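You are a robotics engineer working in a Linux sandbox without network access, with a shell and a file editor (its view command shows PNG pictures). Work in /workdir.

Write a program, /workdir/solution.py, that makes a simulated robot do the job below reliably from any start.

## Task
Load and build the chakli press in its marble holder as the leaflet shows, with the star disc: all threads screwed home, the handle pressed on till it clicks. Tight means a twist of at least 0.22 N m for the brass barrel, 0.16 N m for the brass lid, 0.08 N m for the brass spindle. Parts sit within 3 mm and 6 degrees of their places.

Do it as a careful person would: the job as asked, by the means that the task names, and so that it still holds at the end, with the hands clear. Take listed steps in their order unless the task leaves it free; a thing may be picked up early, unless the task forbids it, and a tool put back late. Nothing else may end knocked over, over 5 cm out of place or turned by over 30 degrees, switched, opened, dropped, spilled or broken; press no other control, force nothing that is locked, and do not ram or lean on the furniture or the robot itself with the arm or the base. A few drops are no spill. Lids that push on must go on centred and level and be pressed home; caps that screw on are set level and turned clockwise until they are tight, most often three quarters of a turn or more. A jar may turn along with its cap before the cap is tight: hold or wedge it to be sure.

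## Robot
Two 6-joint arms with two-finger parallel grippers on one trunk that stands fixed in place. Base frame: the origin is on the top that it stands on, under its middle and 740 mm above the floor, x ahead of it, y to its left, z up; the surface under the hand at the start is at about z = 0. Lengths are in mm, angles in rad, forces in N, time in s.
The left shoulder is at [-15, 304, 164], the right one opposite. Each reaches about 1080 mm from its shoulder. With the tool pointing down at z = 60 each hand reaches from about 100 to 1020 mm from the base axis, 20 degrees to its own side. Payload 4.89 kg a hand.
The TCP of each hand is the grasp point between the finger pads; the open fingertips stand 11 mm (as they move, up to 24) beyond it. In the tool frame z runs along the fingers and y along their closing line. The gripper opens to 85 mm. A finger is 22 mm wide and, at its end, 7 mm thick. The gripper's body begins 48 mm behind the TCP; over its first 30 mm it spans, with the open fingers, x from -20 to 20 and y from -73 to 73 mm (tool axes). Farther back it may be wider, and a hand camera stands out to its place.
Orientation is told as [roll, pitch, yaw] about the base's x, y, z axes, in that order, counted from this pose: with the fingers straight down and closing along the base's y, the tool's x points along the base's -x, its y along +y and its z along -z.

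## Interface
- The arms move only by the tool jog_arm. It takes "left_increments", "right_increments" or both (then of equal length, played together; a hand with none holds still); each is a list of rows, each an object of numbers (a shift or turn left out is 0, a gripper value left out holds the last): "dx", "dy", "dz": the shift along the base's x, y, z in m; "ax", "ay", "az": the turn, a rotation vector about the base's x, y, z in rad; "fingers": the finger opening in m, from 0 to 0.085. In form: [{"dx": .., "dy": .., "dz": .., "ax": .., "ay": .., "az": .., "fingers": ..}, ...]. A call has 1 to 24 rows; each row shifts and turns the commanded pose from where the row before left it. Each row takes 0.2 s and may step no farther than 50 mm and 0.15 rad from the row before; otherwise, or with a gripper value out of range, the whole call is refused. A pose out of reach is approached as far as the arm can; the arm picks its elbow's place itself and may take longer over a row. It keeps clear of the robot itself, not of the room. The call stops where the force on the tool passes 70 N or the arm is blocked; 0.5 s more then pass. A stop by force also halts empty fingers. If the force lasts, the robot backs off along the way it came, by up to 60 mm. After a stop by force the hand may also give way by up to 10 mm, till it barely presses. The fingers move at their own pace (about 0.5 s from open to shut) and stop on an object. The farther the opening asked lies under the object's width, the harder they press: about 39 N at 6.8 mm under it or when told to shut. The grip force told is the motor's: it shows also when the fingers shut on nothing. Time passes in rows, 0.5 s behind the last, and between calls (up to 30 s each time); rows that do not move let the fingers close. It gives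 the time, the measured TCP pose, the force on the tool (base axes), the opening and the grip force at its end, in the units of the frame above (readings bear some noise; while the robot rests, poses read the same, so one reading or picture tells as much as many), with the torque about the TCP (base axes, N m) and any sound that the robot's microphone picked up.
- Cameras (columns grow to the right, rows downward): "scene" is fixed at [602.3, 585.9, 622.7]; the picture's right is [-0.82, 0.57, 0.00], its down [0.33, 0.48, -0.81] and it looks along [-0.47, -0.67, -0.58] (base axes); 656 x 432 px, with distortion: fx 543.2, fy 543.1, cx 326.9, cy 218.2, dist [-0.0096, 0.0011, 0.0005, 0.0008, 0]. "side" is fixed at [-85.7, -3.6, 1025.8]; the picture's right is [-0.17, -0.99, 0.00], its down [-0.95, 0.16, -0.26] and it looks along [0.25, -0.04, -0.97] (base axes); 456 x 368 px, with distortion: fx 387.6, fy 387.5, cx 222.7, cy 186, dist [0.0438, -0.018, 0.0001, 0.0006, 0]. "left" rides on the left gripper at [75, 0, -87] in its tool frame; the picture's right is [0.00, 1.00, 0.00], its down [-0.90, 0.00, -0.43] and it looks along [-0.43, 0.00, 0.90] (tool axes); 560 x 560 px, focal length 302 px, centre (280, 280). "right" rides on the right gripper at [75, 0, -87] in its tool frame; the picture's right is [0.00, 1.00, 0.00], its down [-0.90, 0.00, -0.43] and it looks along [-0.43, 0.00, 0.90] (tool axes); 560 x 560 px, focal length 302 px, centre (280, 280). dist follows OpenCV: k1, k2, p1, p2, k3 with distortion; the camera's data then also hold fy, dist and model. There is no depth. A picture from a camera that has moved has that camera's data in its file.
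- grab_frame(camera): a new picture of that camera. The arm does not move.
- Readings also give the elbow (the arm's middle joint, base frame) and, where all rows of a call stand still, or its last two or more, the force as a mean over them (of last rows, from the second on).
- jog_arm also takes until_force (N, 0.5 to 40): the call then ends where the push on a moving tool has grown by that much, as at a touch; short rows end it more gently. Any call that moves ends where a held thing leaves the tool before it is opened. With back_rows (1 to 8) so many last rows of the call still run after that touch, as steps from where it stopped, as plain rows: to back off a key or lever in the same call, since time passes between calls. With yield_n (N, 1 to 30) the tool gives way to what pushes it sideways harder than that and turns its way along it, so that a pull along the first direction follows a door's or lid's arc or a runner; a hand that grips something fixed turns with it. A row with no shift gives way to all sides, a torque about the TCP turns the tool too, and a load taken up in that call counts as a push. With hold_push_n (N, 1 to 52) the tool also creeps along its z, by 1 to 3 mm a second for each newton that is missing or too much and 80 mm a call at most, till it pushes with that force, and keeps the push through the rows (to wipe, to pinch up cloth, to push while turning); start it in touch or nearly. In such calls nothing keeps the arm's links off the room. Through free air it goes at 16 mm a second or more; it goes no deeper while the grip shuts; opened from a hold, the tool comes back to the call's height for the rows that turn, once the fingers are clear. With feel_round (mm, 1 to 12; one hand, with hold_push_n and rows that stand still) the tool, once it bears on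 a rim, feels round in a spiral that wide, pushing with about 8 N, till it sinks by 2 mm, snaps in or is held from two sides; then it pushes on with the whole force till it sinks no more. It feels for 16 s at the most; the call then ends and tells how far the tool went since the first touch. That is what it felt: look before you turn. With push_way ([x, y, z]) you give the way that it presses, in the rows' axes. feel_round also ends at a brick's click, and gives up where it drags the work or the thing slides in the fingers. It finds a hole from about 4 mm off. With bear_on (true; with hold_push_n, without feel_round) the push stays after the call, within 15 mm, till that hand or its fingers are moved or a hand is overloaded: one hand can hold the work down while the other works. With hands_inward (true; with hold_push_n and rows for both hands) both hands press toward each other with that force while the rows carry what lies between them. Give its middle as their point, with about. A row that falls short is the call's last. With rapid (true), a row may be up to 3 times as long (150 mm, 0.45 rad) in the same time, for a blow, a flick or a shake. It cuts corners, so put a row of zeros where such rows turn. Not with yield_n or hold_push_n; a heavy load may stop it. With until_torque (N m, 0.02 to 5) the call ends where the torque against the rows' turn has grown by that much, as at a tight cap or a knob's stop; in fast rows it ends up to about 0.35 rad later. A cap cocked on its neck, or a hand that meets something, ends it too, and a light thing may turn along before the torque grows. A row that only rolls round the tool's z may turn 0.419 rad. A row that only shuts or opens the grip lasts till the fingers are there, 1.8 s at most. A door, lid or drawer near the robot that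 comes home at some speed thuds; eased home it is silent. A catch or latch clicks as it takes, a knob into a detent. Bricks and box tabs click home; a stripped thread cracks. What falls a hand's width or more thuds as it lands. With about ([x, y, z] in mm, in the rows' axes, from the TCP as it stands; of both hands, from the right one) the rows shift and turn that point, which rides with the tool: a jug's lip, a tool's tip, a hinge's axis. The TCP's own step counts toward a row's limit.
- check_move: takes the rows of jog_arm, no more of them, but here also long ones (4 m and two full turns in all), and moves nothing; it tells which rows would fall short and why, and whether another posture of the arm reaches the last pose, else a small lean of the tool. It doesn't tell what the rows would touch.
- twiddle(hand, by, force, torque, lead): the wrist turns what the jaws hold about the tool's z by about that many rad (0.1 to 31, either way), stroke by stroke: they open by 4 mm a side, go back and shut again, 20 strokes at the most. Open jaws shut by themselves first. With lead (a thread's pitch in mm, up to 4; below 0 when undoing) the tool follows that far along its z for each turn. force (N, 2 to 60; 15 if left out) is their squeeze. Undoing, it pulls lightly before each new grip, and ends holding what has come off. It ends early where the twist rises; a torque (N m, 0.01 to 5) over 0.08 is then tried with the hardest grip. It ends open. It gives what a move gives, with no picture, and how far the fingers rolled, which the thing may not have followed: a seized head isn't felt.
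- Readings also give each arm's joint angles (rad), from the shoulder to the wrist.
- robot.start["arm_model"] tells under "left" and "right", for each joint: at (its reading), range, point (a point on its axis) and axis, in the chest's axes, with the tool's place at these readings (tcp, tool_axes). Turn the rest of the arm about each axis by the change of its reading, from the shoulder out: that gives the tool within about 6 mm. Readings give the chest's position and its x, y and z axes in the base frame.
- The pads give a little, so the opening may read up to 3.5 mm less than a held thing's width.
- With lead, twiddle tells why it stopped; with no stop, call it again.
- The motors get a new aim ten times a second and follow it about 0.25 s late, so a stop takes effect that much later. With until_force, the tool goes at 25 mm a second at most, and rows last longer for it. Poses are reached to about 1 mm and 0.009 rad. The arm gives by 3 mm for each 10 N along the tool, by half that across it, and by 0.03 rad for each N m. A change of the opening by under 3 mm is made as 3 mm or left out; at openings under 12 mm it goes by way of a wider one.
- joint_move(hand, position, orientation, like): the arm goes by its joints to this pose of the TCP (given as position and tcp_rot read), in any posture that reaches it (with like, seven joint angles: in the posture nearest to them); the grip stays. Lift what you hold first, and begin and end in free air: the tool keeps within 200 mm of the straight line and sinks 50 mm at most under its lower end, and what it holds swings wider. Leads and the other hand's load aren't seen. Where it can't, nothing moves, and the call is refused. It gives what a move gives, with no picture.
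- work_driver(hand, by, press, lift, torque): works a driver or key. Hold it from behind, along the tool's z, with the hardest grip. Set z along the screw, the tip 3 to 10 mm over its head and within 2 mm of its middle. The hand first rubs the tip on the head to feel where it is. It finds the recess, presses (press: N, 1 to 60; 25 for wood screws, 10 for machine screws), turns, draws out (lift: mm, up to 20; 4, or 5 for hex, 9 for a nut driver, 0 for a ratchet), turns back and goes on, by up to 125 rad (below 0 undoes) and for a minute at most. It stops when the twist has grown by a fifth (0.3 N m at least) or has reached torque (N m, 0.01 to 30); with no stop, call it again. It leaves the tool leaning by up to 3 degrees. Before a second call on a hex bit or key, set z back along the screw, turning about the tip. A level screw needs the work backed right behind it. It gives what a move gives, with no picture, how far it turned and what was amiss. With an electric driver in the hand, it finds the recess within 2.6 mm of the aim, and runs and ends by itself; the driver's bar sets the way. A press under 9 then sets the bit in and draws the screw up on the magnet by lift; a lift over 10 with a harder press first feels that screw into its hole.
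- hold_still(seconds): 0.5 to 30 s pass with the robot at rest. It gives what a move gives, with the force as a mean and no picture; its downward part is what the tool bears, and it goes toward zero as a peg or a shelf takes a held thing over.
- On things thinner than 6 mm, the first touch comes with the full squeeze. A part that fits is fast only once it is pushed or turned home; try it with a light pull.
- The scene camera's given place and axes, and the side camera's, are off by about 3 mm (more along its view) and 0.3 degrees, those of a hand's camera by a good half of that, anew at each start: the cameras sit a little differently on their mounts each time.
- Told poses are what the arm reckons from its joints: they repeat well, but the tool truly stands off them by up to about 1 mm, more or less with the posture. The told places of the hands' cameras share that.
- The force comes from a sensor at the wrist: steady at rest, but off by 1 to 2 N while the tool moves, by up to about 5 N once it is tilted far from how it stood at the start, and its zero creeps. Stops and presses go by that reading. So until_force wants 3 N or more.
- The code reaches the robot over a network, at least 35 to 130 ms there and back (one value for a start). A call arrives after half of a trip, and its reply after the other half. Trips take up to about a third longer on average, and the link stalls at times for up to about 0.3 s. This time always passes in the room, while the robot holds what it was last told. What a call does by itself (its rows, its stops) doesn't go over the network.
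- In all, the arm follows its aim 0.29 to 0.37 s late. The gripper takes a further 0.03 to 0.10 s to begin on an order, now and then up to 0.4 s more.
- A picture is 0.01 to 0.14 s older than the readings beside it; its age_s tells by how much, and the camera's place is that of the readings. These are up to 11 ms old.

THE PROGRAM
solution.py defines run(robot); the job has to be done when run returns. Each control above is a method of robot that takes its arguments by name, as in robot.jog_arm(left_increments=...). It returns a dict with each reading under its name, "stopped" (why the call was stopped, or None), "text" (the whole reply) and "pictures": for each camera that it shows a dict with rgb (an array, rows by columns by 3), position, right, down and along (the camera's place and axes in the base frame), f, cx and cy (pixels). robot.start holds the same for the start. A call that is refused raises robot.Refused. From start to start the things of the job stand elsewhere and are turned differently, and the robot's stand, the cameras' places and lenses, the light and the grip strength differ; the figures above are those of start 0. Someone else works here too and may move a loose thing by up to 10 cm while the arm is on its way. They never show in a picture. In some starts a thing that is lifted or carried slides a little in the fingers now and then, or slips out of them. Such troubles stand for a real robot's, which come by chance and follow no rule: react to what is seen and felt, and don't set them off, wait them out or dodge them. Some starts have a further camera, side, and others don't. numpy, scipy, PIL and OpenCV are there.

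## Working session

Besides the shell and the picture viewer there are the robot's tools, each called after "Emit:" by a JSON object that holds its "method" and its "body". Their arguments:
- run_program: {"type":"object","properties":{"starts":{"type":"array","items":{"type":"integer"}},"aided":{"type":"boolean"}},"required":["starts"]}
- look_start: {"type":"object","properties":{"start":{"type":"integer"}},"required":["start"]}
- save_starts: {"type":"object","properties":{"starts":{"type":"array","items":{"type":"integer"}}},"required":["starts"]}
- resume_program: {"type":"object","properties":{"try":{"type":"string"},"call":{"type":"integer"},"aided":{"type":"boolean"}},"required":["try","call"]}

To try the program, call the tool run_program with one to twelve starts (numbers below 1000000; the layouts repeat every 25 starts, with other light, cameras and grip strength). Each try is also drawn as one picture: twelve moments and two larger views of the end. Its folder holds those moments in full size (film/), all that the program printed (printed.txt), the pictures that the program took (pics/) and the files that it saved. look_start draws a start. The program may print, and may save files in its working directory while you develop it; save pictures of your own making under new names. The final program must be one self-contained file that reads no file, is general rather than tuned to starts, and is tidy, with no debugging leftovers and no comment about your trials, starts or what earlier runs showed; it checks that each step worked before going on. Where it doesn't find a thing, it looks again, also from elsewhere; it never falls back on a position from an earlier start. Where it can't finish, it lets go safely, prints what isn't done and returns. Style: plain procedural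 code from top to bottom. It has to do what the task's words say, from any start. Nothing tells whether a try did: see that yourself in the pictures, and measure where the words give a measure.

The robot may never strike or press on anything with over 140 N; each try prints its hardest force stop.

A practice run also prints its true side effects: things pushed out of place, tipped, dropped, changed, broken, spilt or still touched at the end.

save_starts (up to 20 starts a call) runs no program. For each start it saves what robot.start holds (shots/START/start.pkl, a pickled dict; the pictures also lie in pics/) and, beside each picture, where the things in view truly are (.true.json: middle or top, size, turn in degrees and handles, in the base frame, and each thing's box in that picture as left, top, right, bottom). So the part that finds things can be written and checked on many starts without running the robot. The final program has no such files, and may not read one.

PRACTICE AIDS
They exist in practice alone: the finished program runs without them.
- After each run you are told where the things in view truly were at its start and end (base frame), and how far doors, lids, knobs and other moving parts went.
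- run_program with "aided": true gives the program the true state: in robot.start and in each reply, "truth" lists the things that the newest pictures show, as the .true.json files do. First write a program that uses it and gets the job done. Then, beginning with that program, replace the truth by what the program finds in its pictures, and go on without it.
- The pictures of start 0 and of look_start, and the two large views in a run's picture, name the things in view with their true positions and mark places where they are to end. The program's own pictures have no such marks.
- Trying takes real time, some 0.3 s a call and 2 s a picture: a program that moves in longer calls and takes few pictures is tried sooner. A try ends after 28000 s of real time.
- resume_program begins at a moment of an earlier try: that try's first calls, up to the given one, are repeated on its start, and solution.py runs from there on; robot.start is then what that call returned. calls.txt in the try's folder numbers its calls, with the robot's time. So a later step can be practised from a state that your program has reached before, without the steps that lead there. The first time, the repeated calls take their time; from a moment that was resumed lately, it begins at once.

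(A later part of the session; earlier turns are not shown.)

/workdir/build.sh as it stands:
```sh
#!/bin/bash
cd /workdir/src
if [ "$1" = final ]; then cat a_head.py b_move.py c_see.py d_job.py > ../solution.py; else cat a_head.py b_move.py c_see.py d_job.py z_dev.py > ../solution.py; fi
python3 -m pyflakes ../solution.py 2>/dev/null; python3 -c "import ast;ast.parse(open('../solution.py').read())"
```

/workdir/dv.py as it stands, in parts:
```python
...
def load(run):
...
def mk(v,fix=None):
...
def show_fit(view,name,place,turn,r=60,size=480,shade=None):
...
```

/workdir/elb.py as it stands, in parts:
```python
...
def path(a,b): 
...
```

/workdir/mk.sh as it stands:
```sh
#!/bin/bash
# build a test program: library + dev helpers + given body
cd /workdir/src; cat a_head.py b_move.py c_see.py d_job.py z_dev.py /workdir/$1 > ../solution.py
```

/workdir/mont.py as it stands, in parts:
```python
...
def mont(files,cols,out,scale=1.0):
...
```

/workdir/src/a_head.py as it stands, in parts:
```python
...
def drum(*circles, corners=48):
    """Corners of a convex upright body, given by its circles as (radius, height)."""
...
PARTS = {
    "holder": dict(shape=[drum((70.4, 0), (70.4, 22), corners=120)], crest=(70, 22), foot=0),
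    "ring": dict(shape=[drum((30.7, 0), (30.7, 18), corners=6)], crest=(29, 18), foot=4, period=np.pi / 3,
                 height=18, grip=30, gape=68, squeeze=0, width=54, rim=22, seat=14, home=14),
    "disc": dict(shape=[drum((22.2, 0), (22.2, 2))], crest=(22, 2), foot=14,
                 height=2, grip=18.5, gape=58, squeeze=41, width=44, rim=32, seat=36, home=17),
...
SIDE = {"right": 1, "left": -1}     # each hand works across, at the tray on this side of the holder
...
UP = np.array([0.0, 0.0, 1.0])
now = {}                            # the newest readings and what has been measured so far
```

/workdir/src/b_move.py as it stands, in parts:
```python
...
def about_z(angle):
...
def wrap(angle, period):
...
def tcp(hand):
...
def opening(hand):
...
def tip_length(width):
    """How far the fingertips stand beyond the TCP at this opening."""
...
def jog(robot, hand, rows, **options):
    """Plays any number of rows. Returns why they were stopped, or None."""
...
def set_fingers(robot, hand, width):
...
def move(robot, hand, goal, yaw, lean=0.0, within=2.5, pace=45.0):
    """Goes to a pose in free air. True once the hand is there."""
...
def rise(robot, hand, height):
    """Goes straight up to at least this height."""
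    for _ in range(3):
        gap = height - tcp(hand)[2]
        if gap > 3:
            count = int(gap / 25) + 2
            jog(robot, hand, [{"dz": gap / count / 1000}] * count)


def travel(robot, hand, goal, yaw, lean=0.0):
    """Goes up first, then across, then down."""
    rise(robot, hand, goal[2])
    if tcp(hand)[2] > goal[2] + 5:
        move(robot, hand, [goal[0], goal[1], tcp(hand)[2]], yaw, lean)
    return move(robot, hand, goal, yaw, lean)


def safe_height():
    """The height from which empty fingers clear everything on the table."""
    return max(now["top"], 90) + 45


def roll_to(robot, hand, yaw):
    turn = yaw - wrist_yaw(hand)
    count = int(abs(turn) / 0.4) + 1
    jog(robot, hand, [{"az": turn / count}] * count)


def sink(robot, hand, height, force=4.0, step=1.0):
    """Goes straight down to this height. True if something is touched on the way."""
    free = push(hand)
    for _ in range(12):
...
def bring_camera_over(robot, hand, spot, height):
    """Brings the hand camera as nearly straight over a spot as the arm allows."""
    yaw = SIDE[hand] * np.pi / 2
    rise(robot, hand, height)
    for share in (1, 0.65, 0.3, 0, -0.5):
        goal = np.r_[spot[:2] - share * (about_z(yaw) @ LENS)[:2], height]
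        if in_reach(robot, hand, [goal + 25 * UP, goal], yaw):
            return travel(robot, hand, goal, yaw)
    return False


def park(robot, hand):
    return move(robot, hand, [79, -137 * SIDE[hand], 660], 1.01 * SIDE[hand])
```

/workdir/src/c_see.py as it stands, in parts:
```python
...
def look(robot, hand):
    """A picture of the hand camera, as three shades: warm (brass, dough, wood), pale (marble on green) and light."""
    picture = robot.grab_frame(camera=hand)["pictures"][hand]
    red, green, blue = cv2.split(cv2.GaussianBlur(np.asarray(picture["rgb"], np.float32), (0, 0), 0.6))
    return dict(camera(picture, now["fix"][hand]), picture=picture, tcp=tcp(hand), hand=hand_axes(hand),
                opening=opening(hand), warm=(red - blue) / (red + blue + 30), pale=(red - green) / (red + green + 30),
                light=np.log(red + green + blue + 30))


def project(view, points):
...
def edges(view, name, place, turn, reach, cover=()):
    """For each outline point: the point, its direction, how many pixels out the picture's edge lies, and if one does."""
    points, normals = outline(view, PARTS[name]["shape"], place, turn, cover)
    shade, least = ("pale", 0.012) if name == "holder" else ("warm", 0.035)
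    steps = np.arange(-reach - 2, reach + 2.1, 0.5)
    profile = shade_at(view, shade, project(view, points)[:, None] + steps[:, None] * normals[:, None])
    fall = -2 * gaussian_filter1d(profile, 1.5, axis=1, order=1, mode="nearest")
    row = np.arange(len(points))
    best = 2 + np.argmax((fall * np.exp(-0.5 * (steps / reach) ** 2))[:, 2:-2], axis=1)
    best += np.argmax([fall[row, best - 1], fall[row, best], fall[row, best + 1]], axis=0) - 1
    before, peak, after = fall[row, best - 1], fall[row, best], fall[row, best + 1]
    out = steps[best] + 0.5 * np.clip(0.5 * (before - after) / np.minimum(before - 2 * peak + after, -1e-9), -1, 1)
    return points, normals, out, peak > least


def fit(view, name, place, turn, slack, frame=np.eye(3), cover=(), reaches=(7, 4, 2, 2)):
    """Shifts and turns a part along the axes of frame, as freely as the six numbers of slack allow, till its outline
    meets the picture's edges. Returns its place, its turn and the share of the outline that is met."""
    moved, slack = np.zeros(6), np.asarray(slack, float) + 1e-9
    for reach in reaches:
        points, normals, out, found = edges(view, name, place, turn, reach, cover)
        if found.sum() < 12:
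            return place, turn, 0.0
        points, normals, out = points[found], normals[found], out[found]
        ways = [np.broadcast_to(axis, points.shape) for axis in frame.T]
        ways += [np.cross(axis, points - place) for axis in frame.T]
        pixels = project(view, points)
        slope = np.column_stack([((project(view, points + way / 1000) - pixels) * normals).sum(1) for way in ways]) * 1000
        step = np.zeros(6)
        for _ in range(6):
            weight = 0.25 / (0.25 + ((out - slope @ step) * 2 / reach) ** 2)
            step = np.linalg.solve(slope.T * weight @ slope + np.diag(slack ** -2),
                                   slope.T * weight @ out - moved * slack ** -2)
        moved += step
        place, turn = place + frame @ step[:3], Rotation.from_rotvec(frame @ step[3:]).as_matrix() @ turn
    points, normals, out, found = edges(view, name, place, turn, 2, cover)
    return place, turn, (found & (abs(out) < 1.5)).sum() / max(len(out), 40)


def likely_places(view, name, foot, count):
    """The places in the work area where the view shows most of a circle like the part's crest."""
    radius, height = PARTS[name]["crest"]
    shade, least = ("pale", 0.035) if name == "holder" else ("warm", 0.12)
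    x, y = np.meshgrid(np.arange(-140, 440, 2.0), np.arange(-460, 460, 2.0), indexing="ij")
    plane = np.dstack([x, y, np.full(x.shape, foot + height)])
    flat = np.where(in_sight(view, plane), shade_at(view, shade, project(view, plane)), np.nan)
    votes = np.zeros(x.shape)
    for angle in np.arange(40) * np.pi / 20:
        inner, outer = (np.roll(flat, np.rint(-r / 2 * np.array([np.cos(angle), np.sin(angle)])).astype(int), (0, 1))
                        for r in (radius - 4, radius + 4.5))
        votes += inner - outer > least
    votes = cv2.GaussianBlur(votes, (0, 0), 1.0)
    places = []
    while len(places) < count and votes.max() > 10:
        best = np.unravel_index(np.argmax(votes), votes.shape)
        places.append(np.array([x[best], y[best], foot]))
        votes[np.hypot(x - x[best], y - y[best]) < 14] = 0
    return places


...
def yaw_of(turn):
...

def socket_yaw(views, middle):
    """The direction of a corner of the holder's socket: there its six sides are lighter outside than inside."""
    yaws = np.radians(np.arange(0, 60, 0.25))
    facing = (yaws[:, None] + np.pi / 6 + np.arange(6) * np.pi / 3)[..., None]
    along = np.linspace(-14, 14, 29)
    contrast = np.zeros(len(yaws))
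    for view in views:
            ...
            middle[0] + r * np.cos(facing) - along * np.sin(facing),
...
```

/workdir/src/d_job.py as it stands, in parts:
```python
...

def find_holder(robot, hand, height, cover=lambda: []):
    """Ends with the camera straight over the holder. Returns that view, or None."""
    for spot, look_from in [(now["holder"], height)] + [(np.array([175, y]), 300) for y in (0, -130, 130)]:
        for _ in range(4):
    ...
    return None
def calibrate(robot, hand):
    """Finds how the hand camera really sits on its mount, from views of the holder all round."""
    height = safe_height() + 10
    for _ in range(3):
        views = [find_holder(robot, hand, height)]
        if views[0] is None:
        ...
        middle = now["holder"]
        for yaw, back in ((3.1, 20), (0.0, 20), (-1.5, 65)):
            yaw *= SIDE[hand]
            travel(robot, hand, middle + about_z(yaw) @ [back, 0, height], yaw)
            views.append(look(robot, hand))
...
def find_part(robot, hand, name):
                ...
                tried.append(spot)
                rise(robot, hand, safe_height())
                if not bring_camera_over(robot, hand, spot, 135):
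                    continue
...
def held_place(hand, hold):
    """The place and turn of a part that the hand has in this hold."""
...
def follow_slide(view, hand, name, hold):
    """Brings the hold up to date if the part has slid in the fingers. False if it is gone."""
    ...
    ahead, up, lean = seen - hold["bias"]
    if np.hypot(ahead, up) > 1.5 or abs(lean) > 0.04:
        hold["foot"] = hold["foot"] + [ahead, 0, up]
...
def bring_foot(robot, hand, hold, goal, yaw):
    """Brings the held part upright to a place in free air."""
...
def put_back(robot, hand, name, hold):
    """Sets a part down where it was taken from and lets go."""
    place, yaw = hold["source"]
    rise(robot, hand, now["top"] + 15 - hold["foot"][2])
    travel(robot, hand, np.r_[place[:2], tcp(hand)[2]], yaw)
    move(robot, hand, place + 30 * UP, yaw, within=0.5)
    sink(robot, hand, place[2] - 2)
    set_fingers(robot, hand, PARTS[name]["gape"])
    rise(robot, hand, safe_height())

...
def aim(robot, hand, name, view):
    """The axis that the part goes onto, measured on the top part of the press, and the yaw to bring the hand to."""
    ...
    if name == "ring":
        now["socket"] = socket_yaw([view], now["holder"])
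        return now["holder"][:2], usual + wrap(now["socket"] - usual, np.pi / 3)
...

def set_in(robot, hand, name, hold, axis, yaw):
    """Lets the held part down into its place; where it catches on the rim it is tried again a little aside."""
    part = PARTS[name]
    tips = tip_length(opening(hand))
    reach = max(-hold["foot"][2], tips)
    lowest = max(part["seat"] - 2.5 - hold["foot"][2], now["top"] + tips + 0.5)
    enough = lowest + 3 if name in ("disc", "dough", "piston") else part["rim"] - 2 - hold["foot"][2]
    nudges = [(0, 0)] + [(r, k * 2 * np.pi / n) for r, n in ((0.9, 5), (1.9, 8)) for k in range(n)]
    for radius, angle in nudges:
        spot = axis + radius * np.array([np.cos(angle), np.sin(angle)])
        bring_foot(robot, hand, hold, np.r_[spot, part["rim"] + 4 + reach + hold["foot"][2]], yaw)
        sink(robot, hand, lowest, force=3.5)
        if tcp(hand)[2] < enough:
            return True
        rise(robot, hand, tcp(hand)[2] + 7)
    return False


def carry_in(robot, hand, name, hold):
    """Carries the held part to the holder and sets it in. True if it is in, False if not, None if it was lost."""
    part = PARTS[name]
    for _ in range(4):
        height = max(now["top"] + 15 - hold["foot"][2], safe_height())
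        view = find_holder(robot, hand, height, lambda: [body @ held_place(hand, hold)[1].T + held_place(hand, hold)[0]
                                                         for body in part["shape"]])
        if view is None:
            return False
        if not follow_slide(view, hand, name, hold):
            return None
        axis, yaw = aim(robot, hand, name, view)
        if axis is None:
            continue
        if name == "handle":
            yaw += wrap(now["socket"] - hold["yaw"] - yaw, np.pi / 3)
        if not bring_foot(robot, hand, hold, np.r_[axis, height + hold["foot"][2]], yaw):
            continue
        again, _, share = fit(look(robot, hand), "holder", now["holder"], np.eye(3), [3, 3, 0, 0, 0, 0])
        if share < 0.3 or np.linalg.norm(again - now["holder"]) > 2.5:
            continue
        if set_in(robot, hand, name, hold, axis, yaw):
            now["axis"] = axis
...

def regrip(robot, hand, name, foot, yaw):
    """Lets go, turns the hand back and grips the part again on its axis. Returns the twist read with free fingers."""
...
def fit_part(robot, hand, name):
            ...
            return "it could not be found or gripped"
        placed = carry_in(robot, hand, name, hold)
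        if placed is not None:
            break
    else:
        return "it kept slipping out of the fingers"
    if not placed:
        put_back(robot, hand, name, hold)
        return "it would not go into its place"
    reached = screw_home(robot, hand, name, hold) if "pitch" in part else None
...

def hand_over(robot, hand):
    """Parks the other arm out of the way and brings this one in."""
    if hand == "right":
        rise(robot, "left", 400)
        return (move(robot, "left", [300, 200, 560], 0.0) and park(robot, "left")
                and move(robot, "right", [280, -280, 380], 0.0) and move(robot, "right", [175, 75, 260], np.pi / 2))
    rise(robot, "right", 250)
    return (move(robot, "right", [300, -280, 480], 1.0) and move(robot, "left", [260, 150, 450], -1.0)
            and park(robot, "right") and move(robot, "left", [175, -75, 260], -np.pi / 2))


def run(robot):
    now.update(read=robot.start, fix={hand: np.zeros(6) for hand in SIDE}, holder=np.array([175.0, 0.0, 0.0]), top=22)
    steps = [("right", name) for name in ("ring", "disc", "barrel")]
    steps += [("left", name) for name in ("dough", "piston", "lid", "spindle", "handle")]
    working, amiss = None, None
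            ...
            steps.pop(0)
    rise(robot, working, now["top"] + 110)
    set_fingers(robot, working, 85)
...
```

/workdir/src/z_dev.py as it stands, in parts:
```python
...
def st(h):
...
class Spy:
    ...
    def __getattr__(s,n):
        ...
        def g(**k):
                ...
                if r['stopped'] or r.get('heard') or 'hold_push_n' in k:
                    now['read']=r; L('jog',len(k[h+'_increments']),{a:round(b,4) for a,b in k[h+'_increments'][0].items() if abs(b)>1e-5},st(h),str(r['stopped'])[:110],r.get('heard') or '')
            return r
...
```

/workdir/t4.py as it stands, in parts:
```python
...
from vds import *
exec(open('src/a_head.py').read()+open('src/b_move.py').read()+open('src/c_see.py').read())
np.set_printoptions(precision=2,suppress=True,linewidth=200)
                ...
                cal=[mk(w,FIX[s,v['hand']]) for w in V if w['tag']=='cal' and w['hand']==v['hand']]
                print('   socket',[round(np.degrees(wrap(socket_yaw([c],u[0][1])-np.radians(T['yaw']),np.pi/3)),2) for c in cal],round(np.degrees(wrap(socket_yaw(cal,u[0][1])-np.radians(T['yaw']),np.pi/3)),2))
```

```bash
cd /workdir && python3 -c "
from elb import *
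def P(*w): print([path(a,b)[0] for a,b in zip(w,w[1:])])
P([389,-404,272],[400,-300,350],[370,-50,350],[175,75,260])
P([309,-468,351],[400,-300,350])
P([140,-25,135],[200,75,260],[370,-50,350],[400,-300,350],[300,-280,480])
P([300,-280,480],[230,-170,600],[79,-137,660])
P([300,-280,480],[250,-150,660],[79,-137,660])
P([330,-200,480],[220,-130,660],[79,-137,660])
P([140,-25,135],[160,265,240]); P([140,-55,135],[160,265,240]);P([140,-55,135],[175,15,260])
"
cd src && python3 - <<'E'
def sub(s,a,b):
    assert s.count(a)==1,(s.count(a),a)
    return s.replace(a,b)
a=open('a_head.py').read()
a=a.replace("drum((30.7, 0), (30.7, 18), corners=6)","drum((31.1, 0), (31.1, 18), corners=6)")
a=sub(a,'''    "holder": dict(shape=[drum((70.4, 0), (70.4, 22), corners=120)], crest=(70, 22), foot=0),
''','''    "holder": dict(shape=[drum((70.4, 0), (70.4, 22), corners=120)], crest=(70, 22), foot=0, edge=("pale", 0.012)),
    "socket": dict(shape=[drum((31.5, 22), corners=6)], edge=("dark", 0.03)),
''')
open('a_head.py','w').write(a)

b=open('b_move.py').read()
i,j=b.index('def travel'),b.index('def roll_to')
b=b[:i]+'''def safe_height():
    """The height from which the fingers and their load clear everything on the table."""
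    return max(now["top"], 90) + 45 if now["carry"] is None else now["carry"]


def travel(robot, hand, goal, yaw):
    """Goes to a pose by way of the safe height."""
    rise(robot, hand, safe_height())
    if goal[2] < safe_height() - 5 and not move(robot, hand, [goal[0], goal[1], safe_height()], yaw):
        return False
    return move(robot, hand, goal, yaw)


'''+b[j:]
b=sub(b,'''    yaw = SIDE[hand] * np.pi / 2
    rise(robot, hand, height)
''','''    yaw = SIDE[hand] * np.pi / 2
    rise(robot, hand, safe_height())
''')
b=b[:b.index('def park')]
open('b_move.py','w').write(b)

c=open('c_see.py').read()
c=sub(c,"light=np.log(red + green + blue + 30))","dark=-np.log(red + green + blue + 30))")
c=sub(c,"pale (marble on green) and light.","pale (marble on green) and dark.")
c=sub(c,'''    shade, least = ("pale", 0.012) if name == "holder" else ("warm", 0.035)
''','''    shade, least = PARTS[name].get("edge", ("warm", 0.035))
''')
i,j=c.index('def fit('),c.index('def likely_places')
c=c[:i]+'''def fit(view, name, place, turn, slack, frame=np.eye(3), cover=(), reaches=(7, 4, 2, 2)):
    """Shifts and turns a part along the axes of frame, as freely as the six numbers of slack allow, till its outline
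    meets the picture's edges, which may lie a little out or in all round.
    Returns its place, its turn and the share of the outline that is met."""
    stiffness = (np.r_[slack, 0.15] + 1e-9) ** -2
    moved, share = np.zeros(7), 0.0
    for reach in reaches:
        points, normals, out, found = edges(view, name, place, turn, reach, cover)
        if found.sum() < 12:
            return place, turn, 0.0
        points, normals, out = points[found], normals[found], out[found] - moved[6]
        ways = [np.broadcast_to(axis, points.shape) for axis in frame.T]
        ways += [np.cross(axis, points - place) for axis in frame.T]
        pixels = project(view, points)
        slope = [((project(view, points + way / 1000) - pixels) * normals).sum(1) * 1000 for way in ways]
        slope = np.column_stack(slope + [np.ones(len(points))])
        step = np.zeros(7)
        for _ in range(6):
            weight = 1 / (1 + ((out - slope @ step) * 3 / reach) ** 2)
            step = np.linalg.solve(slope.T * weight @ slope + np.diag(stiffness), slope.T * weight @ out - moved * stiffness)
        moved += step
        place, turn = place + frame @ step[:3], Rotation.from_rotvec(frame @ step[3:6]).as_matrix() @ turn
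        share = (abs(out - slope @ step + moved[6] - np.clip(moved[6], -0.7, 0.7)) < 1.2).sum() / max(len(found), 40)
    return place, turn, share


'''+c[j:]
i=c.index('def socket_yaw')
c=c[:i]+'''def socket_yaw(view, middle):
    """The direction of a corner of the holder's socket, which is darker than the marble round it."""
    fits = [fit(view, "socket", middle, about_z(yaw), [0.3, 0.3, 0, 0, 0, 0.3], reaches=(5, 3, 2, 2))
            for yaw in np.arange(8) * np.pi / 24]
    return yaw_of(max(fits, key=lambda found: found[2])[1])


'''
open('c_see.py','w').write(c)

d=open('d_job.py').read()
d=sub(d,'''def find_holder(robot, hand, height, cover=lambda: []):
    """Ends with the camera straight over the holder. Returns that view, or None."""
    for spot, look_from in [(now["holder"], height)] + [(np.array([175, y]), 300) for y in (0, -130, 130)]:''',
'''def find_holder(robot, hand, cover=lambda: []):
    """Ends with the camera straight over the holder. Returns that view, or None."""
    height = safe_height()
    wider = [(np.array([x, y * SIDE[hand]]), max(height, 260)) for x, y in ((175, 0), (220, -60), (175, 80))]
    for spot, look_from in [(now["holder"], height)] + wider:''')
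d=sub(d,'''    height = safe_height() + 10
    for _ in range(3):
        views = [find_holder(robot, hand, height)]''','''    for _ in range(3):
        views = [find_holder(robot, hand)]''')
d=sub(d,'''((3.1, 20), (0.0, 20), (-1.5, 65)):''','''((3.1, 30), (0.0, 30), (-1.5, 0)):''')
d=sub(d,"[back, 0, height]","[back, 0, safe_height()]")
d=sub(d,'''                rise(robot, hand, safe_height())
                if not bring_camera_over(robot, hand, spot, 135):''','''                if not bring_camera_over(robot, hand, spot, 135):''')
d=sub(d,'''    rise(robot, hand, now["top"] + 15 - hold["foot"][2])
    travel(robot, hand, np.r_[place[:2], tcp(hand)[2]], yaw)
    move(robot, hand, place + 30 * UP, yaw, within=0.5)
    sink(robot, hand, place[2] - 2)
    set_fingers(robot, hand, PARTS[name]["gape"])
    rise(robot, hand, safe_height())''','''    travel(robot, hand, place + 30 * UP, yaw)
    move(robot, hand, place + 30 * UP, yaw, within=0.5)
    sink(robot, hand, place[2] - 2)
    set_fingers(robot, hand, PARTS[name]["gape"])''')
d=sub(d,'now["socket"] = socket_yaw([view], now["holder"])','now["socket"] = socket_yaw(view, now["holder"])')
d=sub(d,"if np.hypot(ahead, up) > 1.5 or abs(lean) > 0.04:","if np.hypot(ahead, up) > 2 or abs(lean) > 0.06:")
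i,j=d.index('def set_in'),d.index('def regrip')
d=d[:i]+'''def set_in(robot, hand, name, hold, axis, yaw):
    """Lets the held part down into its place, feeling for the way in where it catches on the rim."""
    part = PARTS[name]
    hang, tips = -hold["foot"][2], tip_length(opening(hand))
    lowest = max(part["seat"] - 2.5 + hang, now["top"] + tips + 1)
    enough = lowest + 3 if name in ("disc", "dough", "piston") else part["seat"] + 1.5 + hang
    bring_foot(robot, hand, hold, np.r_[axis, part["rim"] + 4 + max(tips - hang, 0)], yaw)
    sink(robot, hand, lowest, force=3.5)
    if tcp(hand)[2] > enough and name not in ("disc", "dough"):
        jog(robot, hand, [{}] * 2, hold_push_n=8, feel_round=3)
    return tcp(hand)[2] < enough + 1


def carry_in(robot, hand, name, hold):
    """Carries the held part to the holder and sets it in. True if it is in, False if not, None if it was lost."""
    part = PARTS[name]
    for _ in range(4):
        now["carry"] = max(max(now["top"], 30 if name == "barrel" else 90) + 20 - hold["foot"][2], 135)
        view = find_holder(robot, hand, lambda: [body @ held_place(hand, hold)[1].T + held_place(hand, hold)[0]
                                                 for body in part["shape"]])
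        if view is None:
            return False
        if not follow_slide(view, hand, name, hold):
            return None
        axis, yaw = aim(robot, hand, name, view)
        if axis is None:
            continue
        if name == "handle":
            yaw += wrap(now["socket"] - hold["yaw"] - yaw, np.pi / 3)
        if not bring_foot(robot, hand, hold, np.r_[axis, max(now["top"] + 20, tcp(hand)[2] + hold["foot"][2])], yaw):
            continue
        again, _, share = fit(look(robot, hand), "holder", now["holder"], np.eye(3), [3, 3, 0, 0, 0, 0])
        if share < 0.3 or np.linalg.norm(again - now["holder"]) > 2.5:
            continue
        if set_in(robot, hand, name, hold, axis, yaw):
            now["axis"] = axis
            return True
    return False


'''+d[j:]
d=sub(d,'''        placed = carry_in(robot, hand, name, hold)
        if placed is not None:
            break
''','''        placed = carry_in(robot, hand, name, hold)
        if placed is False:
            put_back(robot, hand, name, hold)
        now["carry"] = None
        if placed is not None:
            break
''')
d=sub(d,'''    if not placed:
        put_back(robot, hand, name, hold)
''','''    if not placed:
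''')
i,j=d.index('def hand_over'),d.index('def run(')
d=d[:i]+'''def hand_over(robot, hand):
    """Parks the other arm out of the way and brings this one in, with the right elbow clear of the wall."""
    if hand == "right":
        rise(robot, "left", 400)
        rise(robot, "right", 350)
        route = [("left", [300, 200, 560], 0.0), ("left", [79, 137, 660], -1.01), ("right", [400, -300, 350], 0.0),
                 ("right", [370, -50, 350], 0.8), ("right", [175, 75, 260], 1.57)]
    else:
        route = [("right", [200, 75, 260], 1.57), ("right", [370, -50, 350], 1.0), ("right", [330, -250, 480], 1.0),
                 ("left", [260, 150, 450], -1.0), ("right", [220, -150, 660], 1.0), ("right", [79, -137, 660], 1.01),
                 ("left", [175, -75, 260], -1.57)]
    return all(move(robot, arm, goal, yaw) for arm, goal, yaw in route)


'''+d[j:]
d=sub(d,"holder=np.array([175.0, 0.0, 0.0]), top=22)","holder=np.array([175.0, 0.0, 0.0]),\n               top=22, carry=None)")
d=sub(d,'''    rise(robot, working, now["top"] + 110)''','''    rise(robot, working, safe_height() + (0 if steps else 60))''')
open('d_job.py','w').write(d)
E
cd .. && sed -i 's/socket_yaw(\[c\],u\[0\]\[1\])/socket_yaw(c,u[0][1])/; s/,round(np.degrees(wrap(socket_yaw(cal.*$/)/; s/\[round(np.degrees(wrap(socket/[round(float(np.degrees(wrap(socket/; s/np.pi\/3)),2) for c/np.pi\/3))),2) for c/' t4.py && python3 t4.py | grep -E "socket|ring|barrel|spindle|lid"
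```

```text
[-466, -523, -518]
[-466]
[-540, -514, -523, -476]
[-548, -570]
[-529, -561]
[-538, -561]
[-540]
[-568]
[-568]
   socket [0.58, 0.34, 0.71, 0.39, 0.56, 0.26]
3 ring 0.1s 0.86 [-1.32 -0.55  0.  ] -0.5 | 0.61 [ -1.2  -88.18   0.  ] -28.6
3 barrel 0.1s 0.99 [-1.71 -1.07  0.  ] 0.0
   socket [0.33, 0.24, 0.27, 0.29, 0.61, 0.45]
3 lid 0.1s 1.00 [-0.19 -1.58  0.  ] -0.0
3 spindle 0.1s 0.71 [-0.3  -0.29  0.  ] -0.0
   socket [0.92, 0.56, 0.57, 0.46, 0.66, 0.46]
6 ring 0.2s 0.97 [0.81 2.27 0.  ] -1.2 | 0.59 [  6.63 -81.29   0.  ] 14.7
6 barrel 0.1s 1.00 [0.58 0.61 0.  ] -0.0
   socket [0.82, 0.88, 0.63, 0.33, 0.67, 0.56]
6 lid 0.1s 0.97 [ 1.12 -0.02  0.  ] -0.0
6 spindle 0.1s 0.81 [0.23 1.07 0.  ] -0.0
   socket [-0.2, -0.49, -0.53, -0.65, -0.52, -0.57]
10 ring 0.2s 0.77 [1.36 0.21 0.  ] -0.5 | 0.65 [ 27.12 -86.49   0.  ] 11.0
10 barrel 0.1s 0.83 [-0.52 -0.02  0.  ] -0.0
   socket [-0.11, -0.32, -0.48, -0.43, -0.12, -0.44]
10 lid 0.1s 0.97 [ 1.44 -1.07  0.  ] -0.0
10 spindle 0.1s 0.64 [0.81 0.81 0.  ] -0.0
   socket [0.33, 0.12, -0.02, -0.14, 0.08, -0.21]
21 ring 0.2s 0.82 [ 0.96 -0.75  0.  ] -0.3 | 0.65 [ 13.01 -86.31   0.  ] -9.0
21 barrel 0.1s 0.92 [-1.31 -1.31  0.  ] 0.0
   socket [0.44, 0.22, 0.09, 0.16, 0.47, 0.18]
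21 lid 0.1s 0.97 [-0.76 -0.34  0.  ] -0.0
21 spindle 0.1s 0.81 [-0.41  0.52  0.  ] -0.0
```

```bash
cd /workdir && sed -i "s/{a:round(b,4) for/{a:round(float(b),4) for/; s/str(r\['stopped'\])\[:110\]/str(r['stopped']).split('hand):')[-1][:70]/" src/z_dev.py && sed -i "s/return f\"{n} {r} {st(h)} TRUE {relhold(h,n)}\"/return f\"{n} {r and (r['foot'],round(float(r['yaw']),3))} {st(h)} TRUE {relhold(h,n)}\"/" src/z_dev.py && ./build.sh
```

```text
(no output)
```

Emit:
{"method": "run_program", "body": {"starts": [3], "aided": true}}

```text
start 3: the program ran to its end; ended at 349 s after 245 calls; force stops 0; side effects: none; picture: runs/020_start3/film.png
truly, at the start (base frame, mm): marble holder middle [139.0, 5.0, 11.0], turned -84.0 degrees; brass ring middle [172.0, 270.0, 13.0], turned -91.0 degrees; star disc middle [62.0, 230.0, 15.0], turned -91.0 degrees; chilled dough log middle [214.0, -189.0, 32.0], turned -96.0 degrees; brass piston middle [137.0, -181.0, 16.0], turned -96.0 degrees; brass barrel middle [170.0, 183.0, 47.0], turned -91.0 degrees; brass lid middle [124.0, -270.0, 16.0], turned -96.0 degrees; brass spindle middle [203.0, -282.0, 45.0], turned -96.0 degrees; wooden handle middle [54.0, -220.0, 13.0], turned -96.0 degrees; press leaflet middle [393.0, 0.0, 133.0], turned -93.0 degrees; spindle tray middle [134.0, -229.0, 13.0], turned -96.0 degrees
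truly, at the end (base frame, mm): marble holder middle [139.0, 5.0, 11.0], turned -84.0 degrees; brass ring middle [139.0, 5.0, 23.0], turned -86.0 degrees; star disc middle [140.0, 5.0, 18.0], turned -94.0 degrees; chilled dough log middle [223.0, -98.0, 18.0], turned -91.0 degrees; brass piston middle [137.0, -181.0, 16.0], turned -96.0 degrees; brass barrel middle [139.0, 5.0, 61.0], turned -102.0 degrees; brass lid middle [124.0, -270.0, 16.0], turned -96.0 degrees; brass spindle middle [203.0, -282.0, 45.0], turned -96.0 degrees; wooden handle middle [54.0, -220.0, 13.0], turned -96.0 degrees; press leaflet middle [393.0, 0.0, 133.0], turned -93.0 degrees; spindle tray middle [134.0, -229.0, 13.0], turned -96.0 degrees; ribbon disc middle [36.0, 176.0, 15.0], turned -91.0 degrees
ring: top felt at 31.8 mm, should be 32
disc: top felt at 18.6 mm, should be 19
barrel: tightened with 0.39 N m
barrel: top felt at 103.8 mm, should be 104
Stopped at the dough: it could not be found or gripped. Not done: dough, piston, lid, spindle, handle.
```

```bash
cd /workdir && cut -c1-230 runs/020_start3/log.txt
```

```text
[10]  sightings holder [(0.98, [137.4, 2.5], 0.0)] TRUE ([139.0, 5.0, 11.0], -84.0, 0, [0.0, 22.0])
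[13]  sightings holder [(0.99, [137.0, 2.8], -0.0)] TRUE ([139.0, 5.0, 11.0], -84.0, 0, [0.0, 22.0])
[20] calibrate True [-0.58  1.97  2.75] [ 0.34  0.07 -0.13] [137.61   4.61   0.  ] TRUE ([139.0, 5.0, 11.0], -84.0, 0, [0.0, 22.0])
[20] ===== ring t 38.1
[25]  sightings ring [(0.82, [170.5, 269.0], 28.8), (0.82, [170.5, 269.0], 28.8), (0.55, [171.3, 178.7], 23.5)] TRUE ([172.0, 270.0, 13.0], -91.0, 0, [4.0, 22.0])
[26]  check: right hand would fall short: row 2 (row 2: the arm would meet the other arm; short by 19.0 mm and 0.0 rad; no clear posture reaches the last pose from here; it 
[29]  sightings ring [(0.97, [170.9, 269.1], 28.8), (0.96, [170.9, 269.1], 28.8)] TRUE ([172.0, 270.0, 13.0], -91.0, 0, [4.0, 22.0])
[39]  sink False to 34.0 p[171.3, 269.4, 33.6] r[-0.002, -0.003, 1.55] F[0.5, 0.0, 0.6] T[0.01, 0.07, 0.01] w68.0 g0.0
[41]  seen_hold ring [ 0.49 -0.58  2.71] TRUE (array([ -0.18,  -0.8 , -29.7 ]), 0)
[41] take ring (array([ -0.11,   0.  , -29.7 ]), 0.0) p[171.2, 269.2, 33.7] r[0.0, 0.0, 1.55] F[0.2, 0.1, 0.4] T[-0.02, 0.07, 0.0] w54.0 g38.4 TRUE (array([ -0.18,  -0.8 , -29.7 ]), 0)
[45] sightings holder [(0.99, [138.1, 4.5], 0.0), (0.57, [218.8, 236.5], -0.0)] TRUE ([139.0, 5.0, 11.0], -84.0, 0, [0.0, 22.0])
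[45]  seen_hold ring [-0.55  0.97  3.41] TRUE (array([  0.36,  -0.84, -29.5 ]), 0)
[45] follow_slide True foot [ -0.11   0.   -29.7 ] lean -0.000 p[137.2, 79.6, 139.5] r[0.002, -0.002, 1.569] F[0.3, 0.9, -1.4] T[-0.12, 0.06, 0.01] w54.0 g38.8
[45] aim (array([138.12,   4.51]), np.float64(1.6931265844301628)) holder [138.12   4.51  -0.  ] socket 37.0
[50] bring_foot True miss [ 0.66 -0.73 -0.3 ]
[52]  bring_foot True miss [-0.16  0.2   0.5 ]
[53]   jog 14 {'dz': -0.0009} p[138.0, 4.7, 44.2] r[0.0, -0.002, 1.7] F[0.6, 0.0, 0.9] T[-0.08, 0.09, 0.0] w54.0 g38.6  the force on the tool changed by as much as was asked; the commanded  
[53]  sink True to 43.1 p[138.0, 4.7, 44.2] r[0.0, -0.002, 1.7] F[0.6, 0.0, 0.9] T[-0.08, 0.09, 0.0] w54.0 g38.6
[53] set_in True foot [138.01   4.65  14.5 ]
[58]  jog 18 {'dz': -0.001} p[138.6, 5.2, 53.6] r[0.0, -0.002, 1.571] F[0.9, -0.1, 1.1] T[0.03, 0.18, 0.0] w44.9 g0.2  the force on the tool changed by as much as was asked; the commanded  
[58] sink True to 50.8 p[138.6, 5.2, 53.6] r[0.0, -0.002, 1.571] F[0.9, -0.1, 1.1] T[0.03, 0.18, 0.0] w44.9 g0.2
[59] ===== disc t 89.0
[63]  sightings disc [(1.0, [60.8, 228.1], -0.0)] TRUE ([62.0, 230.0, 15.0], -91.0, 0, [14.0, 16.0])
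[64]  check: right hand would fall short: row 1, 2 (row 1: the arm would meet the other arm; short by 14.0 mm and 0.0 rad; no clear posture reaches the last pose from here; 
[65]  check: right hand would fall short: row 2 (row 2: the arm would meet the other arm; short by 15.0 mm and 0.0 rad; no clear posture reaches the last pose from here; it 
[68]  sightings disc [(1.0, [61.0, 229.2], 0.0)] TRUE ([62.0, 230.0, 15.0], -91.0, 0, [14.0, 16.0])
[75]  sink False to 32.5 p[61.3, 228.9, 32.1] r[0.0, 0.001, 1.571] F[0.3, -0.1, 0.6] T[0.01, 0.03, 0.02] w58.3 g0.2
[77]  seen_hold disc [ 0.42 -0.59 -0.74] TRUE (array([  1.12,  -0.7 , -18.2 ]), 0)
[77] take disc (array([  0.28,   0.  , -18.2 ]), -1.571) p[61.3, 228.9, 32.2] r[0.0, 0.001, 1.571] F[0.4, 0.0, 0.8] T[0.0, 0.04, 0.02] w43.9 g7.0 TRUE (array([  1.12,  -0.7 , -18.2 ]), 0)
[81] sightings holder [(0.98, [138.2, 4.6], 0.0)] TRUE ([139.0, 5.0, 11.0], -84.0, 0, [0.0, 22.0])
[81]  seen_hold disc [-0.31  2.55  2.07] TRUE (array([  1.6 ,  -0.63, -17.6 ]), 0)
[81] follow_slide True foot [ -0.45   0.   -15.06] lean 0.050 p[138.4, 79.4, 134.6] r[0.002, 0.0, 1.571] F[0.8, 0.6, -0.3] T[-0.09, 0.1, 0.0] w43.9 g7.7
[81] aim (array([138.02,   4.22]), 1.5707963267948966) holder [138.18   4.61  -0.  ] socket 37.3
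[86] bring_foot True miss [-0.69  0.21 -0.11]
[92]  bring_foot True miss [ 0.71 -0.29  0.98]
[93]  sink False to 54.8 p[138.8, 3.7, 54.3] r[-0.002, -0.052, 1.571] F[0.8, -0.2, 1.0] T[-0.03, 0.13, 0.02] w43.9 g7.3
[93] set_in True foot [138.83   4.03  39.24]
[98]  jog 20 {'dz': -0.001} p[137.6, 4.8, 42.6] r[-0.002, -0.004, 1.57] F[0.4, 0.4, 0.8] T[-0.05, 0.05, 0.0] w0.0 g28.8  the force on the tool changed by as much as was asked; the commanded  
[98] sink True to 40.0 p[137.6, 4.8, 42.6] r[-0.002, -0.004, 1.57] F[0.4, 0.4, 0.8] T[-0.05, 0.05, 0.0] w0.0 g28.8
[99] ===== barrel t 132.6
[103]  sightings barrel [(1.0, [169.1, 181.8], 0.0)] TRUE ([170.0, 183.0, 47.0], -91.0, 0, [4.0, 89.0])
[106]  sightings barrel [(1.0, [169.6, 182.3], -0.0)] TRUE ([170.0, 183.0, 47.0], -91.0, 0, [4.0, 89.0])
[116]  sink False to 80.0 p[170.0, 182.2, 79.4] r[-0.003, 0.0, 1.571] F[0.6, 0.0, 0.3] T[0.02, 0.08, 0.01] w61.9 g0.1
[118]  seen_hold barrel [-0.3  -1.37  1.04] TRUE (array([ -0.2 ,  -1.13, -75.1 ]), 0)
[118] take barrel (array([  0.09,   0.  , -75.6 ]), -1.571) p[169.8, 182.2, 79.6] r[-0.002, 0.0, 1.571] F[0.5, -0.1, 0.2] T[0.0, 0.08, -0.01] w44.9 g38.8 TRUE (array([ -0.2 ,  -1.13, -75.1 ]), 0)
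[122] sightings holder [(0.95, [138.0, 4.1], 0.0)] TRUE ([139.0, 5.0, 11.0], -84.0, 0, [0.0, 22.0])
[122]  seen_hold barrel [-0.45 -0.99  0.19] TRUE (array([  0.07,  -0.23, -75.8 ]), 0)
[122] follow_slide True foot [  0.09   0.   -75.6 ] lean -0.000 p[138.7, 80.1, 135.3] r[-0.002, 0.005, 1.569] F[0.8, 0.7, -2.2] T[-0.1, 0.13, -0.01] w44.9 g38.4
[122] aim (array([137.96,   3.7 ]), 1.5707963267948966) holder [138.01   4.12  -0.  ] socket 37.8
[127] bring_foot True miss [ 0.27 -0.61  0.1 ]
[133]  bring_foot True miss [ 0.47  0.09 -0.5 ]
[134]   jog 14 {'dz': -0.0009} p[138.2, 3.6, 101.3] r[0.0, 0.0, 1.571] F[0.9, 0.8, -2.1] T[-0.04, 0.08, 0.01] w44.9 g38.2  the force on the tool changed by as much as was asked; the commanded  
[134]  sink True to 98.1 p[138.2, 3.6, 101.3] r[0.0, 0.0, 1.571] F[0.9, 0.8, -2.1] T[-0.04, 0.08, 0.01] w44.9 g38.2
[134] set_in True foot [138.2    3.69  25.7 ]
[135] jog 23 {'az': -0.14} p[137.9, 3.8, 100.8] r[0.0, 0.005, -1.649] F[0.8, 3.0, 0.5] T[0.11, 0.06, 0.03] w44.9 g38.7 None 
[142] regrip free -0.01 p[138.1, 4.0, 100.2] r[-0.005, 0.0, -2.579] F[0.0, 0.8, 0.0] T[-0.07, 0.01, 0.0] w44.4 g39.3
[143] jog 21 {'az': -0.25} p[138.4, 4.2, 97.9] r[-0.003, 0.003, -1.55] F[0.0, 0.2, 3.0] T[-0.04, 0.11, 0.04] w44.4 g38.6 None 
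[151] regrip free -0.01 p[137.8, 3.5, 97.9] r[-0.005, 0.0, -2.582] F[0.6, 1.0, 0.0] T[-0.08, 0.09, -0.02] w44.9 g39.0
[152] jog 21 {'az': -0.25} p[138.3, 3.6, 95.9] r[-0.002, -0.002, -1.544] F[2.3, -0.6, 5.6] T[-0.08, -0.1, 0.03] w44.9 g38.3 None 
[160] regrip free -0.01 p[137.6, 3.4, 96.3] r[-0.002, 0.004, -2.583] F[0.8, 2.9, -0.3] T[0.06, 0.12, 0.03] w44.4 g38.9
[161] jog 24 {'az': -0.14} p[138.8, 4.6, 95.1] r[0.005, -0.004, 0.342] F[3.1, 2.8, 4.8] T[0.05, 0.1, 0.03] w44.4 g37.7 None 
[162] jog 14 {'az': -0.14} p[138.3, 4.1, 94.2] r[0.0, 0.001, -1.5] F[0.5, 0.3, 1.7] T[0.03, 0.14, -0.05] w44.4 g38.1  the torque grew by the amount asked; the commanded pose is now the me 
[170] regrip free -0.01 p[138.1, 3.7, 96.6] r[-0.002, 0.0, 1.597] F[0.4, 0.4, 0.1] T[-0.04, 0.06, -0.02] w44.4 g38.3
[171] jog 4 {'az': -0.02} p[138.1, 3.9, 96.6] r[-0.002, 0.0, 1.581] F[-0.5, -2.0, 8.4] T[-0.08, 0.11, 0.08] w44.4 g38.3 None 
[172] jog 4 {'az': -0.04} p[138.1, 4.3, 96.3] r[-0.002, 0.0, 1.546] F[0.0, -1.9, 5.9] T[0.01, 0.1, 0.16] w44.4 g38.6 None 
[173] jog 4 {'az': -0.06} p[138.1, 4.0, 96.3] r[-0.004, 0.0, 1.496] F[-0.3, -2.4, 8.6] T[-0.03, 0.1, 0.38] w44.4 g38.9 None 
[178]  jog 17 {'dz': -0.001} p[137.9, 4.2, 126.6] r[0.005, 0.0, 1.574] F[0.3, 0.3, 1.2] T[-0.05, 0.02, 0.0] w36.0 g0.1  the force on the tool changed by as much as was asked; the commanded  
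[178] sink True to 123.8 p[137.9, 4.2, 126.6] r[0.005, 0.0, 1.574] F[0.3, 0.3, 1.2] T[-0.05, 0.02, 0.0] w36.0 g0.1
[189]  sightings holder [(1.0, [139.8, 3.5], -0.0)] TRUE ([139.0, 5.0, 11.0], -84.0, 0, [0.0, 22.0])
[196] calibrate True [-1.4  -0.59  0.68] [ 0.09 -0.08  0.17] [138.44   4.03   0.  ] TRUE ([139.0, 5.0, 11.0], -84.0, 0, [0.0, 22.0])
[196] ===== dough t 298.1
[201]  sightings dough [(1.0, [212.3, -190.3], -0.0)] TRUE ([214.0, -189.0, 32.0], -96.0, 0, [4.0, 60.0])
[205]  sightings dough [(1.0, [212.6, -190.1], -0.0)] TRUE ([214.0, -189.0, 32.0], -96.0, 0, [4.0, 60.0])
[215]  sink False to 68.0 p[212.1, -189.6, 67.8] r[0.0, 0.002, -1.571] F[0.5, -0.1, 0.1] T[0.02, 0.07, 0.03] w56.4 g0.0
[216]  jog 1 {'fingers': 0.035} p[213.7, -189.9, 67.7] r[-0.002, 0.002, -1.571] F[0.1, 0.6, 0.2] T[-0.07, 0.05, 0.01] w35.5 g0.5  the held thing left the tool; the commanded pose is now the measured  
[217]  seen_hold dough [ 2.3  -3.46  2.71] TRUE (array([  0.17,   0.37, -63.7 ]), 0)
[217] take dough (array([  0.37,  -0.  , -63.7 ]), 1.571) p[213.7, -189.9, 67.7] r[-0.002, 0.002, -1.571] F[0.1, 0.6, 0.2] T[-0.07, 0.05, 0.01] w35.5 g0.5 TRUE (array([  0.17,   0.37, -63.7 ]), 0)
[218] jog 6 {'dz': 0.02} p[213.7, -190.0, 83.2] r[0.0, 0.0, -1.571] F[0.0, -0.4, -0.7] T[0.06, -0.01, 0.0] w35.5 g0.9  the held thing left the tool; the commanded pose is now the measured  
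[221]  jog 5 {'dx': -0.0071, 'dy': 0.0113, 'ax': -0.0002, 'az': -0.0002} p[138.6, -70.9, 187.9] r[0.0, 0.0, -1.569] F[0.7, -0.2, 0.4] T[0.03, 0.08, 0.0] w35.2 g0.1 None thud
[222] sightings holder [(1.0, [138.3, 3.9], -0.0)] TRUE ([139.0, 5.0, 11.0], -84.0, 0, [0.0, 22.0])
[222]  seen_hold dough None TRUE (array([  27.25,   84.35, -196.9 ]), 90)
[222] follow_slide False foot [  0.37  -0.   -63.7 ] lean 0.002 p[138.6, -70.9, 187.9] r[0.0, 0.0, -1.569] F[0.7, -0.2, 0.4] T[0.03, 0.08, 0.0] w35.2 g0.1
[226]  sightings dough [] TRUE ([223.0, -98.0, 18.0], -91.0, 90, [-4.0, 41.0])
[229]  sightings dough [(0.55, [125.1, -264.6], 0.0)] TRUE ([223.0, -98.0, 18.0], -91.0, 90, [-4.0, 41.0])
[230]  check: left hand would fall short: row 1, 2 (row 1: the arm would meet the other arm; short by 33.0 mm and 0.0 rad; no clear posture reaches the last pose from here)
[234]  sightings dough [(0.56, [136.1, -182.7], -0.0)] TRUE ([223.0, -98.0, 18.0], -91.0, 90, [-4.0, 41.0])
[238]  sightings dough [] TRUE ([223.0, -98.0, 18.0], -91.0, 90, [-4.0, 41.0])
[241]  sightings dough [] TRUE ([223.0, -98.0, 18.0], -91.0, 90, [-4.0, 41.0])
[244]  sightings dough [] TRUE ([223.0, -98.0, 18.0], -91.0, 90, [-4.0, 41.0])
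[244] take dough None p[170.5, -74.5, 329.2] r[0.005, 0.005, -1.569] F[0.2, -1.1, 0.5] T[0.15, 0.01, 0.0] w56.4 g0.1 TRUE (array([  25.15,   50.9 , -339.34]), 90)
[245] END t 349.1
```

```bash
cd /workdir && cat > tb.py <<'E'

def run(robot):
    robot=Spy(robot); now.update(read=robot.start,fix={'left':np.zeros(6)},top=104,holder=np.array([138,4.8,0]),carry=None)
    h='left'
    def P(t): print(t,st(h),now['read']['stopped'])
    P('start')
    for w in (34,33,32):
        set_fingers(robot,h,w); P(w); jog(robot,h,[{}]*3); P(' still')
        set_fingers(robot,h,45)
    set_fingers(robot,h,56)
    rise(robot,h,150)
    p0=tcp(h)
    for ax in ('dx','dy'):
        out=[]
        for s in [1]*8+[-1]*8:
            jog(robot,h,[{ax:0.00025*s}]); out.append((tcp(h)-p0).round(1).tolist())
        print(ax,out)
    out=[]
    for k in range(6):
        jog(robot,h,[{}]); out.append((tcp(h)-p0).round(1).tolist())
    print('still',out)
    out=[]
    for k in range(6):
        jog(robot,h,[{'dz':0.003},{'dz':-0.003}]); out.append((tcp(h)-p0).round(1).tolist()+now['read']['left_tcp_rot'])
    print('updown',out)
E
./mk.sh tb.py; cat > t6.py <<'E'
from dv import *
V=load('020_start3')
ims=[]
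for v in V:
    if v['call'] in (41,45,77,81,118,122,217):
        view=mk(v); n=v['part']; h=v['hand']
        hold=dict(foot=np.array([0,0,-PARTS[n]['grip']]),yaw=0,lean=0)
        p,t=held_place(h,hold)
        p2,t2,s=fit(view,n,p,t,[3, 0.5, 3, 0.005, 0.05, 0.02],view['hand'],reaches=(10,6,3,2,2))
        print(v['call'],n,(p2-p)@view['hand'],s)
        ims.append(show_fit(view,n,p2,t2,100 if n in('barrel','dough','ring') else 70))
mont.mont(ims,4,'v/a.png')
E
python3 t6.py
```

```text
41 ring [ 0.53  0.39 -0.48] 0.5650224215246636
45 ring [-0.32  0.46  0.83] 0.6585365853658537
77 disc [ 0.92  0.54 -0.64] 0.8223684210526315
81 disc [-0.02  0.28  2.84] 0.7169811320754716
118 barrel [-0.18  0.4  -1.2 ] 0.6313725490196078
122 barrel [-0.34  0.82 -0.72] 0.7137254901960784
217 dough [ 2.72 -0.91 -3.1 ] 0.8431372549019608
```

Emit:
{"method": "resume_program", "body": {"try": "020_start3", "call": 215, "aided": true}}

```text
start 3: the program ran to its end; ended at 378 s after 55 calls; force stops 0; side effects: none; picture: runs/021_start3/film.png
truly, at the start (base frame, mm): marble holder middle [139.0, 5.0, 11.0], turned -84.0 degrees; brass ring middle [172.0, 270.0, 13.0], turned -91.0 degrees; star disc middle [62.0, 230.0, 15.0], turned -91.0 degrees; chilled dough log middle [214.0, -189.0, 32.0], turned -96.0 degrees; brass piston middle [137.0, -181.0, 16.0], turned -96.0 degrees; brass barrel middle [170.0, 183.0, 47.0], turned -91.0 degrees; brass lid middle [124.0, -270.0, 16.0], turned -96.0 degrees; brass spindle middle [203.0, -282.0, 45.0], turned -96.0 degrees; wooden handle middle [54.0, -220.0, 13.0], turned -96.0 degrees; press leaflet middle [393.0, 0.0, 133.0], turned -93.0 degrees; spindle tray middle [134.0, -229.0, 13.0], turned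 -96.0 degrees
truly, at the end (base frame, mm): marble holder middle [139.0, 5.0, 11.0], turned -84.0 degrees; brass ring middle [139.0, 5.0, 23.0], turned -86.0 degrees; star disc middle [140.0, 5.0, 18.0], turned -94.0 degrees; chilled dough log middle [213.0, -190.0, 32.0], turned -97.0 degrees; brass piston middle [137.0, -181.0, 16.0], turned -96.0 degrees; brass barrel middle [139.0, 5.0, 61.0], turned -102.0 degrees; brass lid middle [124.0, -270.0, 16.0], turned -96.0 degrees; brass spindle middle [203.0, -282.0, 45.0], turned -96.0 degrees; wooden handle middle [54.0, -220.0, 13.0], turned -96.0 degrees; spindle tray middle [134.0, -229.0, 13.0], turned -96.0 degrees; press leaflet middle [393.0, 0.0, 133.0], turned -93.0 degrees; ribbon disc middle [36.0, 176.0, 15.0], turned -91.0 degrees
start p[212.2, -189.5, 67.5] r[0.0, 0.001, -1.571] F[0.5, -0.1, 0.1] T[0.02, 0.07, 0.03] w56.4 g0.2 None
34 p[212.1, -189.6, 68.0] r[0.0, 0.001, -1.571] F[0.5, 0.6, 2.0] T[-0.09, 0.09, 0.02] w34.8 g2.3 None
 still p[212.1, -189.6, 67.9] r[0.0, 0.001, -1.571] F[0.9, 0.3, 1.8] T[-0.07, 0.13, 0.02] w34.8 g1.9 None
33 p[213.2, -189.8, 68.8] r[0.0, 0.001, -1.571] F[0.3, 0.1, 1.8] T[-0.04, 0.12, 0.02] w33.6 g3.1 None
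 still p[213.2, -189.8, 68.8] r[0.0, 0.001, -1.571] F[0.4, 0.0, 2.0] T[-0.04, 0.09, 0.02] w33.6 g2.8 None
32 p[213.0, -190.0, 68.2] r[0.0, 0.0, -1.571] F[0.0, -0.2, 2.2] T[-0.04, -0.02, 0.0] w32.9 g3.6 None
 still p[213.0, -190.0, 68.2] r[0.0, 0.001, -1.569] F[0.4, -0.4, 2.2] T[-0.02, 0.04, 0.0] w32.9 g3.7 None
dx [[-0.1, 0.1, 0.4], [-0.1, 0.1, 0.4], [-0.1, 0.1, 0.4], [1.1, 0.3, 0.2], [1.1, 0.3, 0.2], [1.1, 0.3, 0.2], [1.1, 0.3, 0.2], [1.1, 0.3, 0.2], [1.1, 0.3, 0.2], [1.1, 0.3, 0.2], [1.1, 0.3, 0.2], [1.1, 0.3, 0.2], [1.1, 0.2, 0.2], [-0.1, 0.1, 0.1], [-0.1, 0.1, 0.2], [-0.1, 0.1, 0.2]]
dy [[-0.1, 0.1, 0.2], [-0.1, 0.1, 0.1], [-0.1, 0.1, 0.2], [0.0, 1.4, 0.1], [0.0, 1.3, 0.1], [0.0, 1.3, 0.1], [0.0, 1.3, 0.1], [0.0, 1.3, 0.1], [0.0, 1.3, 0.1], [0.0, 1.3, 0.1], [0.0, 1.3, 0.1], [0.0, 1.3, 0.1], [0.0, 1.3, 0.1], [-0.3, 0.2, 0.0], [-0.3, 0.2, -0.1], [-0.3, 0.2, -0.1]]
still [[-0.3, 0.2, 0.0], [-0.3, 0.2, -0.1], [-0.3, 0.2, -0.1], [-0.3, 0.2, -0.1], [-0.3, 0.2, -0.1], [-0.3, 0.2, 0.0]]
updown [[-0.3, 0.2, -0.1, 0.0, 0.001, -1.569], [-0.3, 0.2, -0.2, 0.0, 0.001, -1.569], [-0.3, 0.1, -0.4, 0.0, 0.001, -1.569], [-0.3, 0.1, -0.4, 0.0, 0.001, -1.569], [-0.3, 0.0, -0.2, 0.0, 0.001, -1.569], [-0.4, 0.0, -0.2, 0.0, 0.001, -1.569]]
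```

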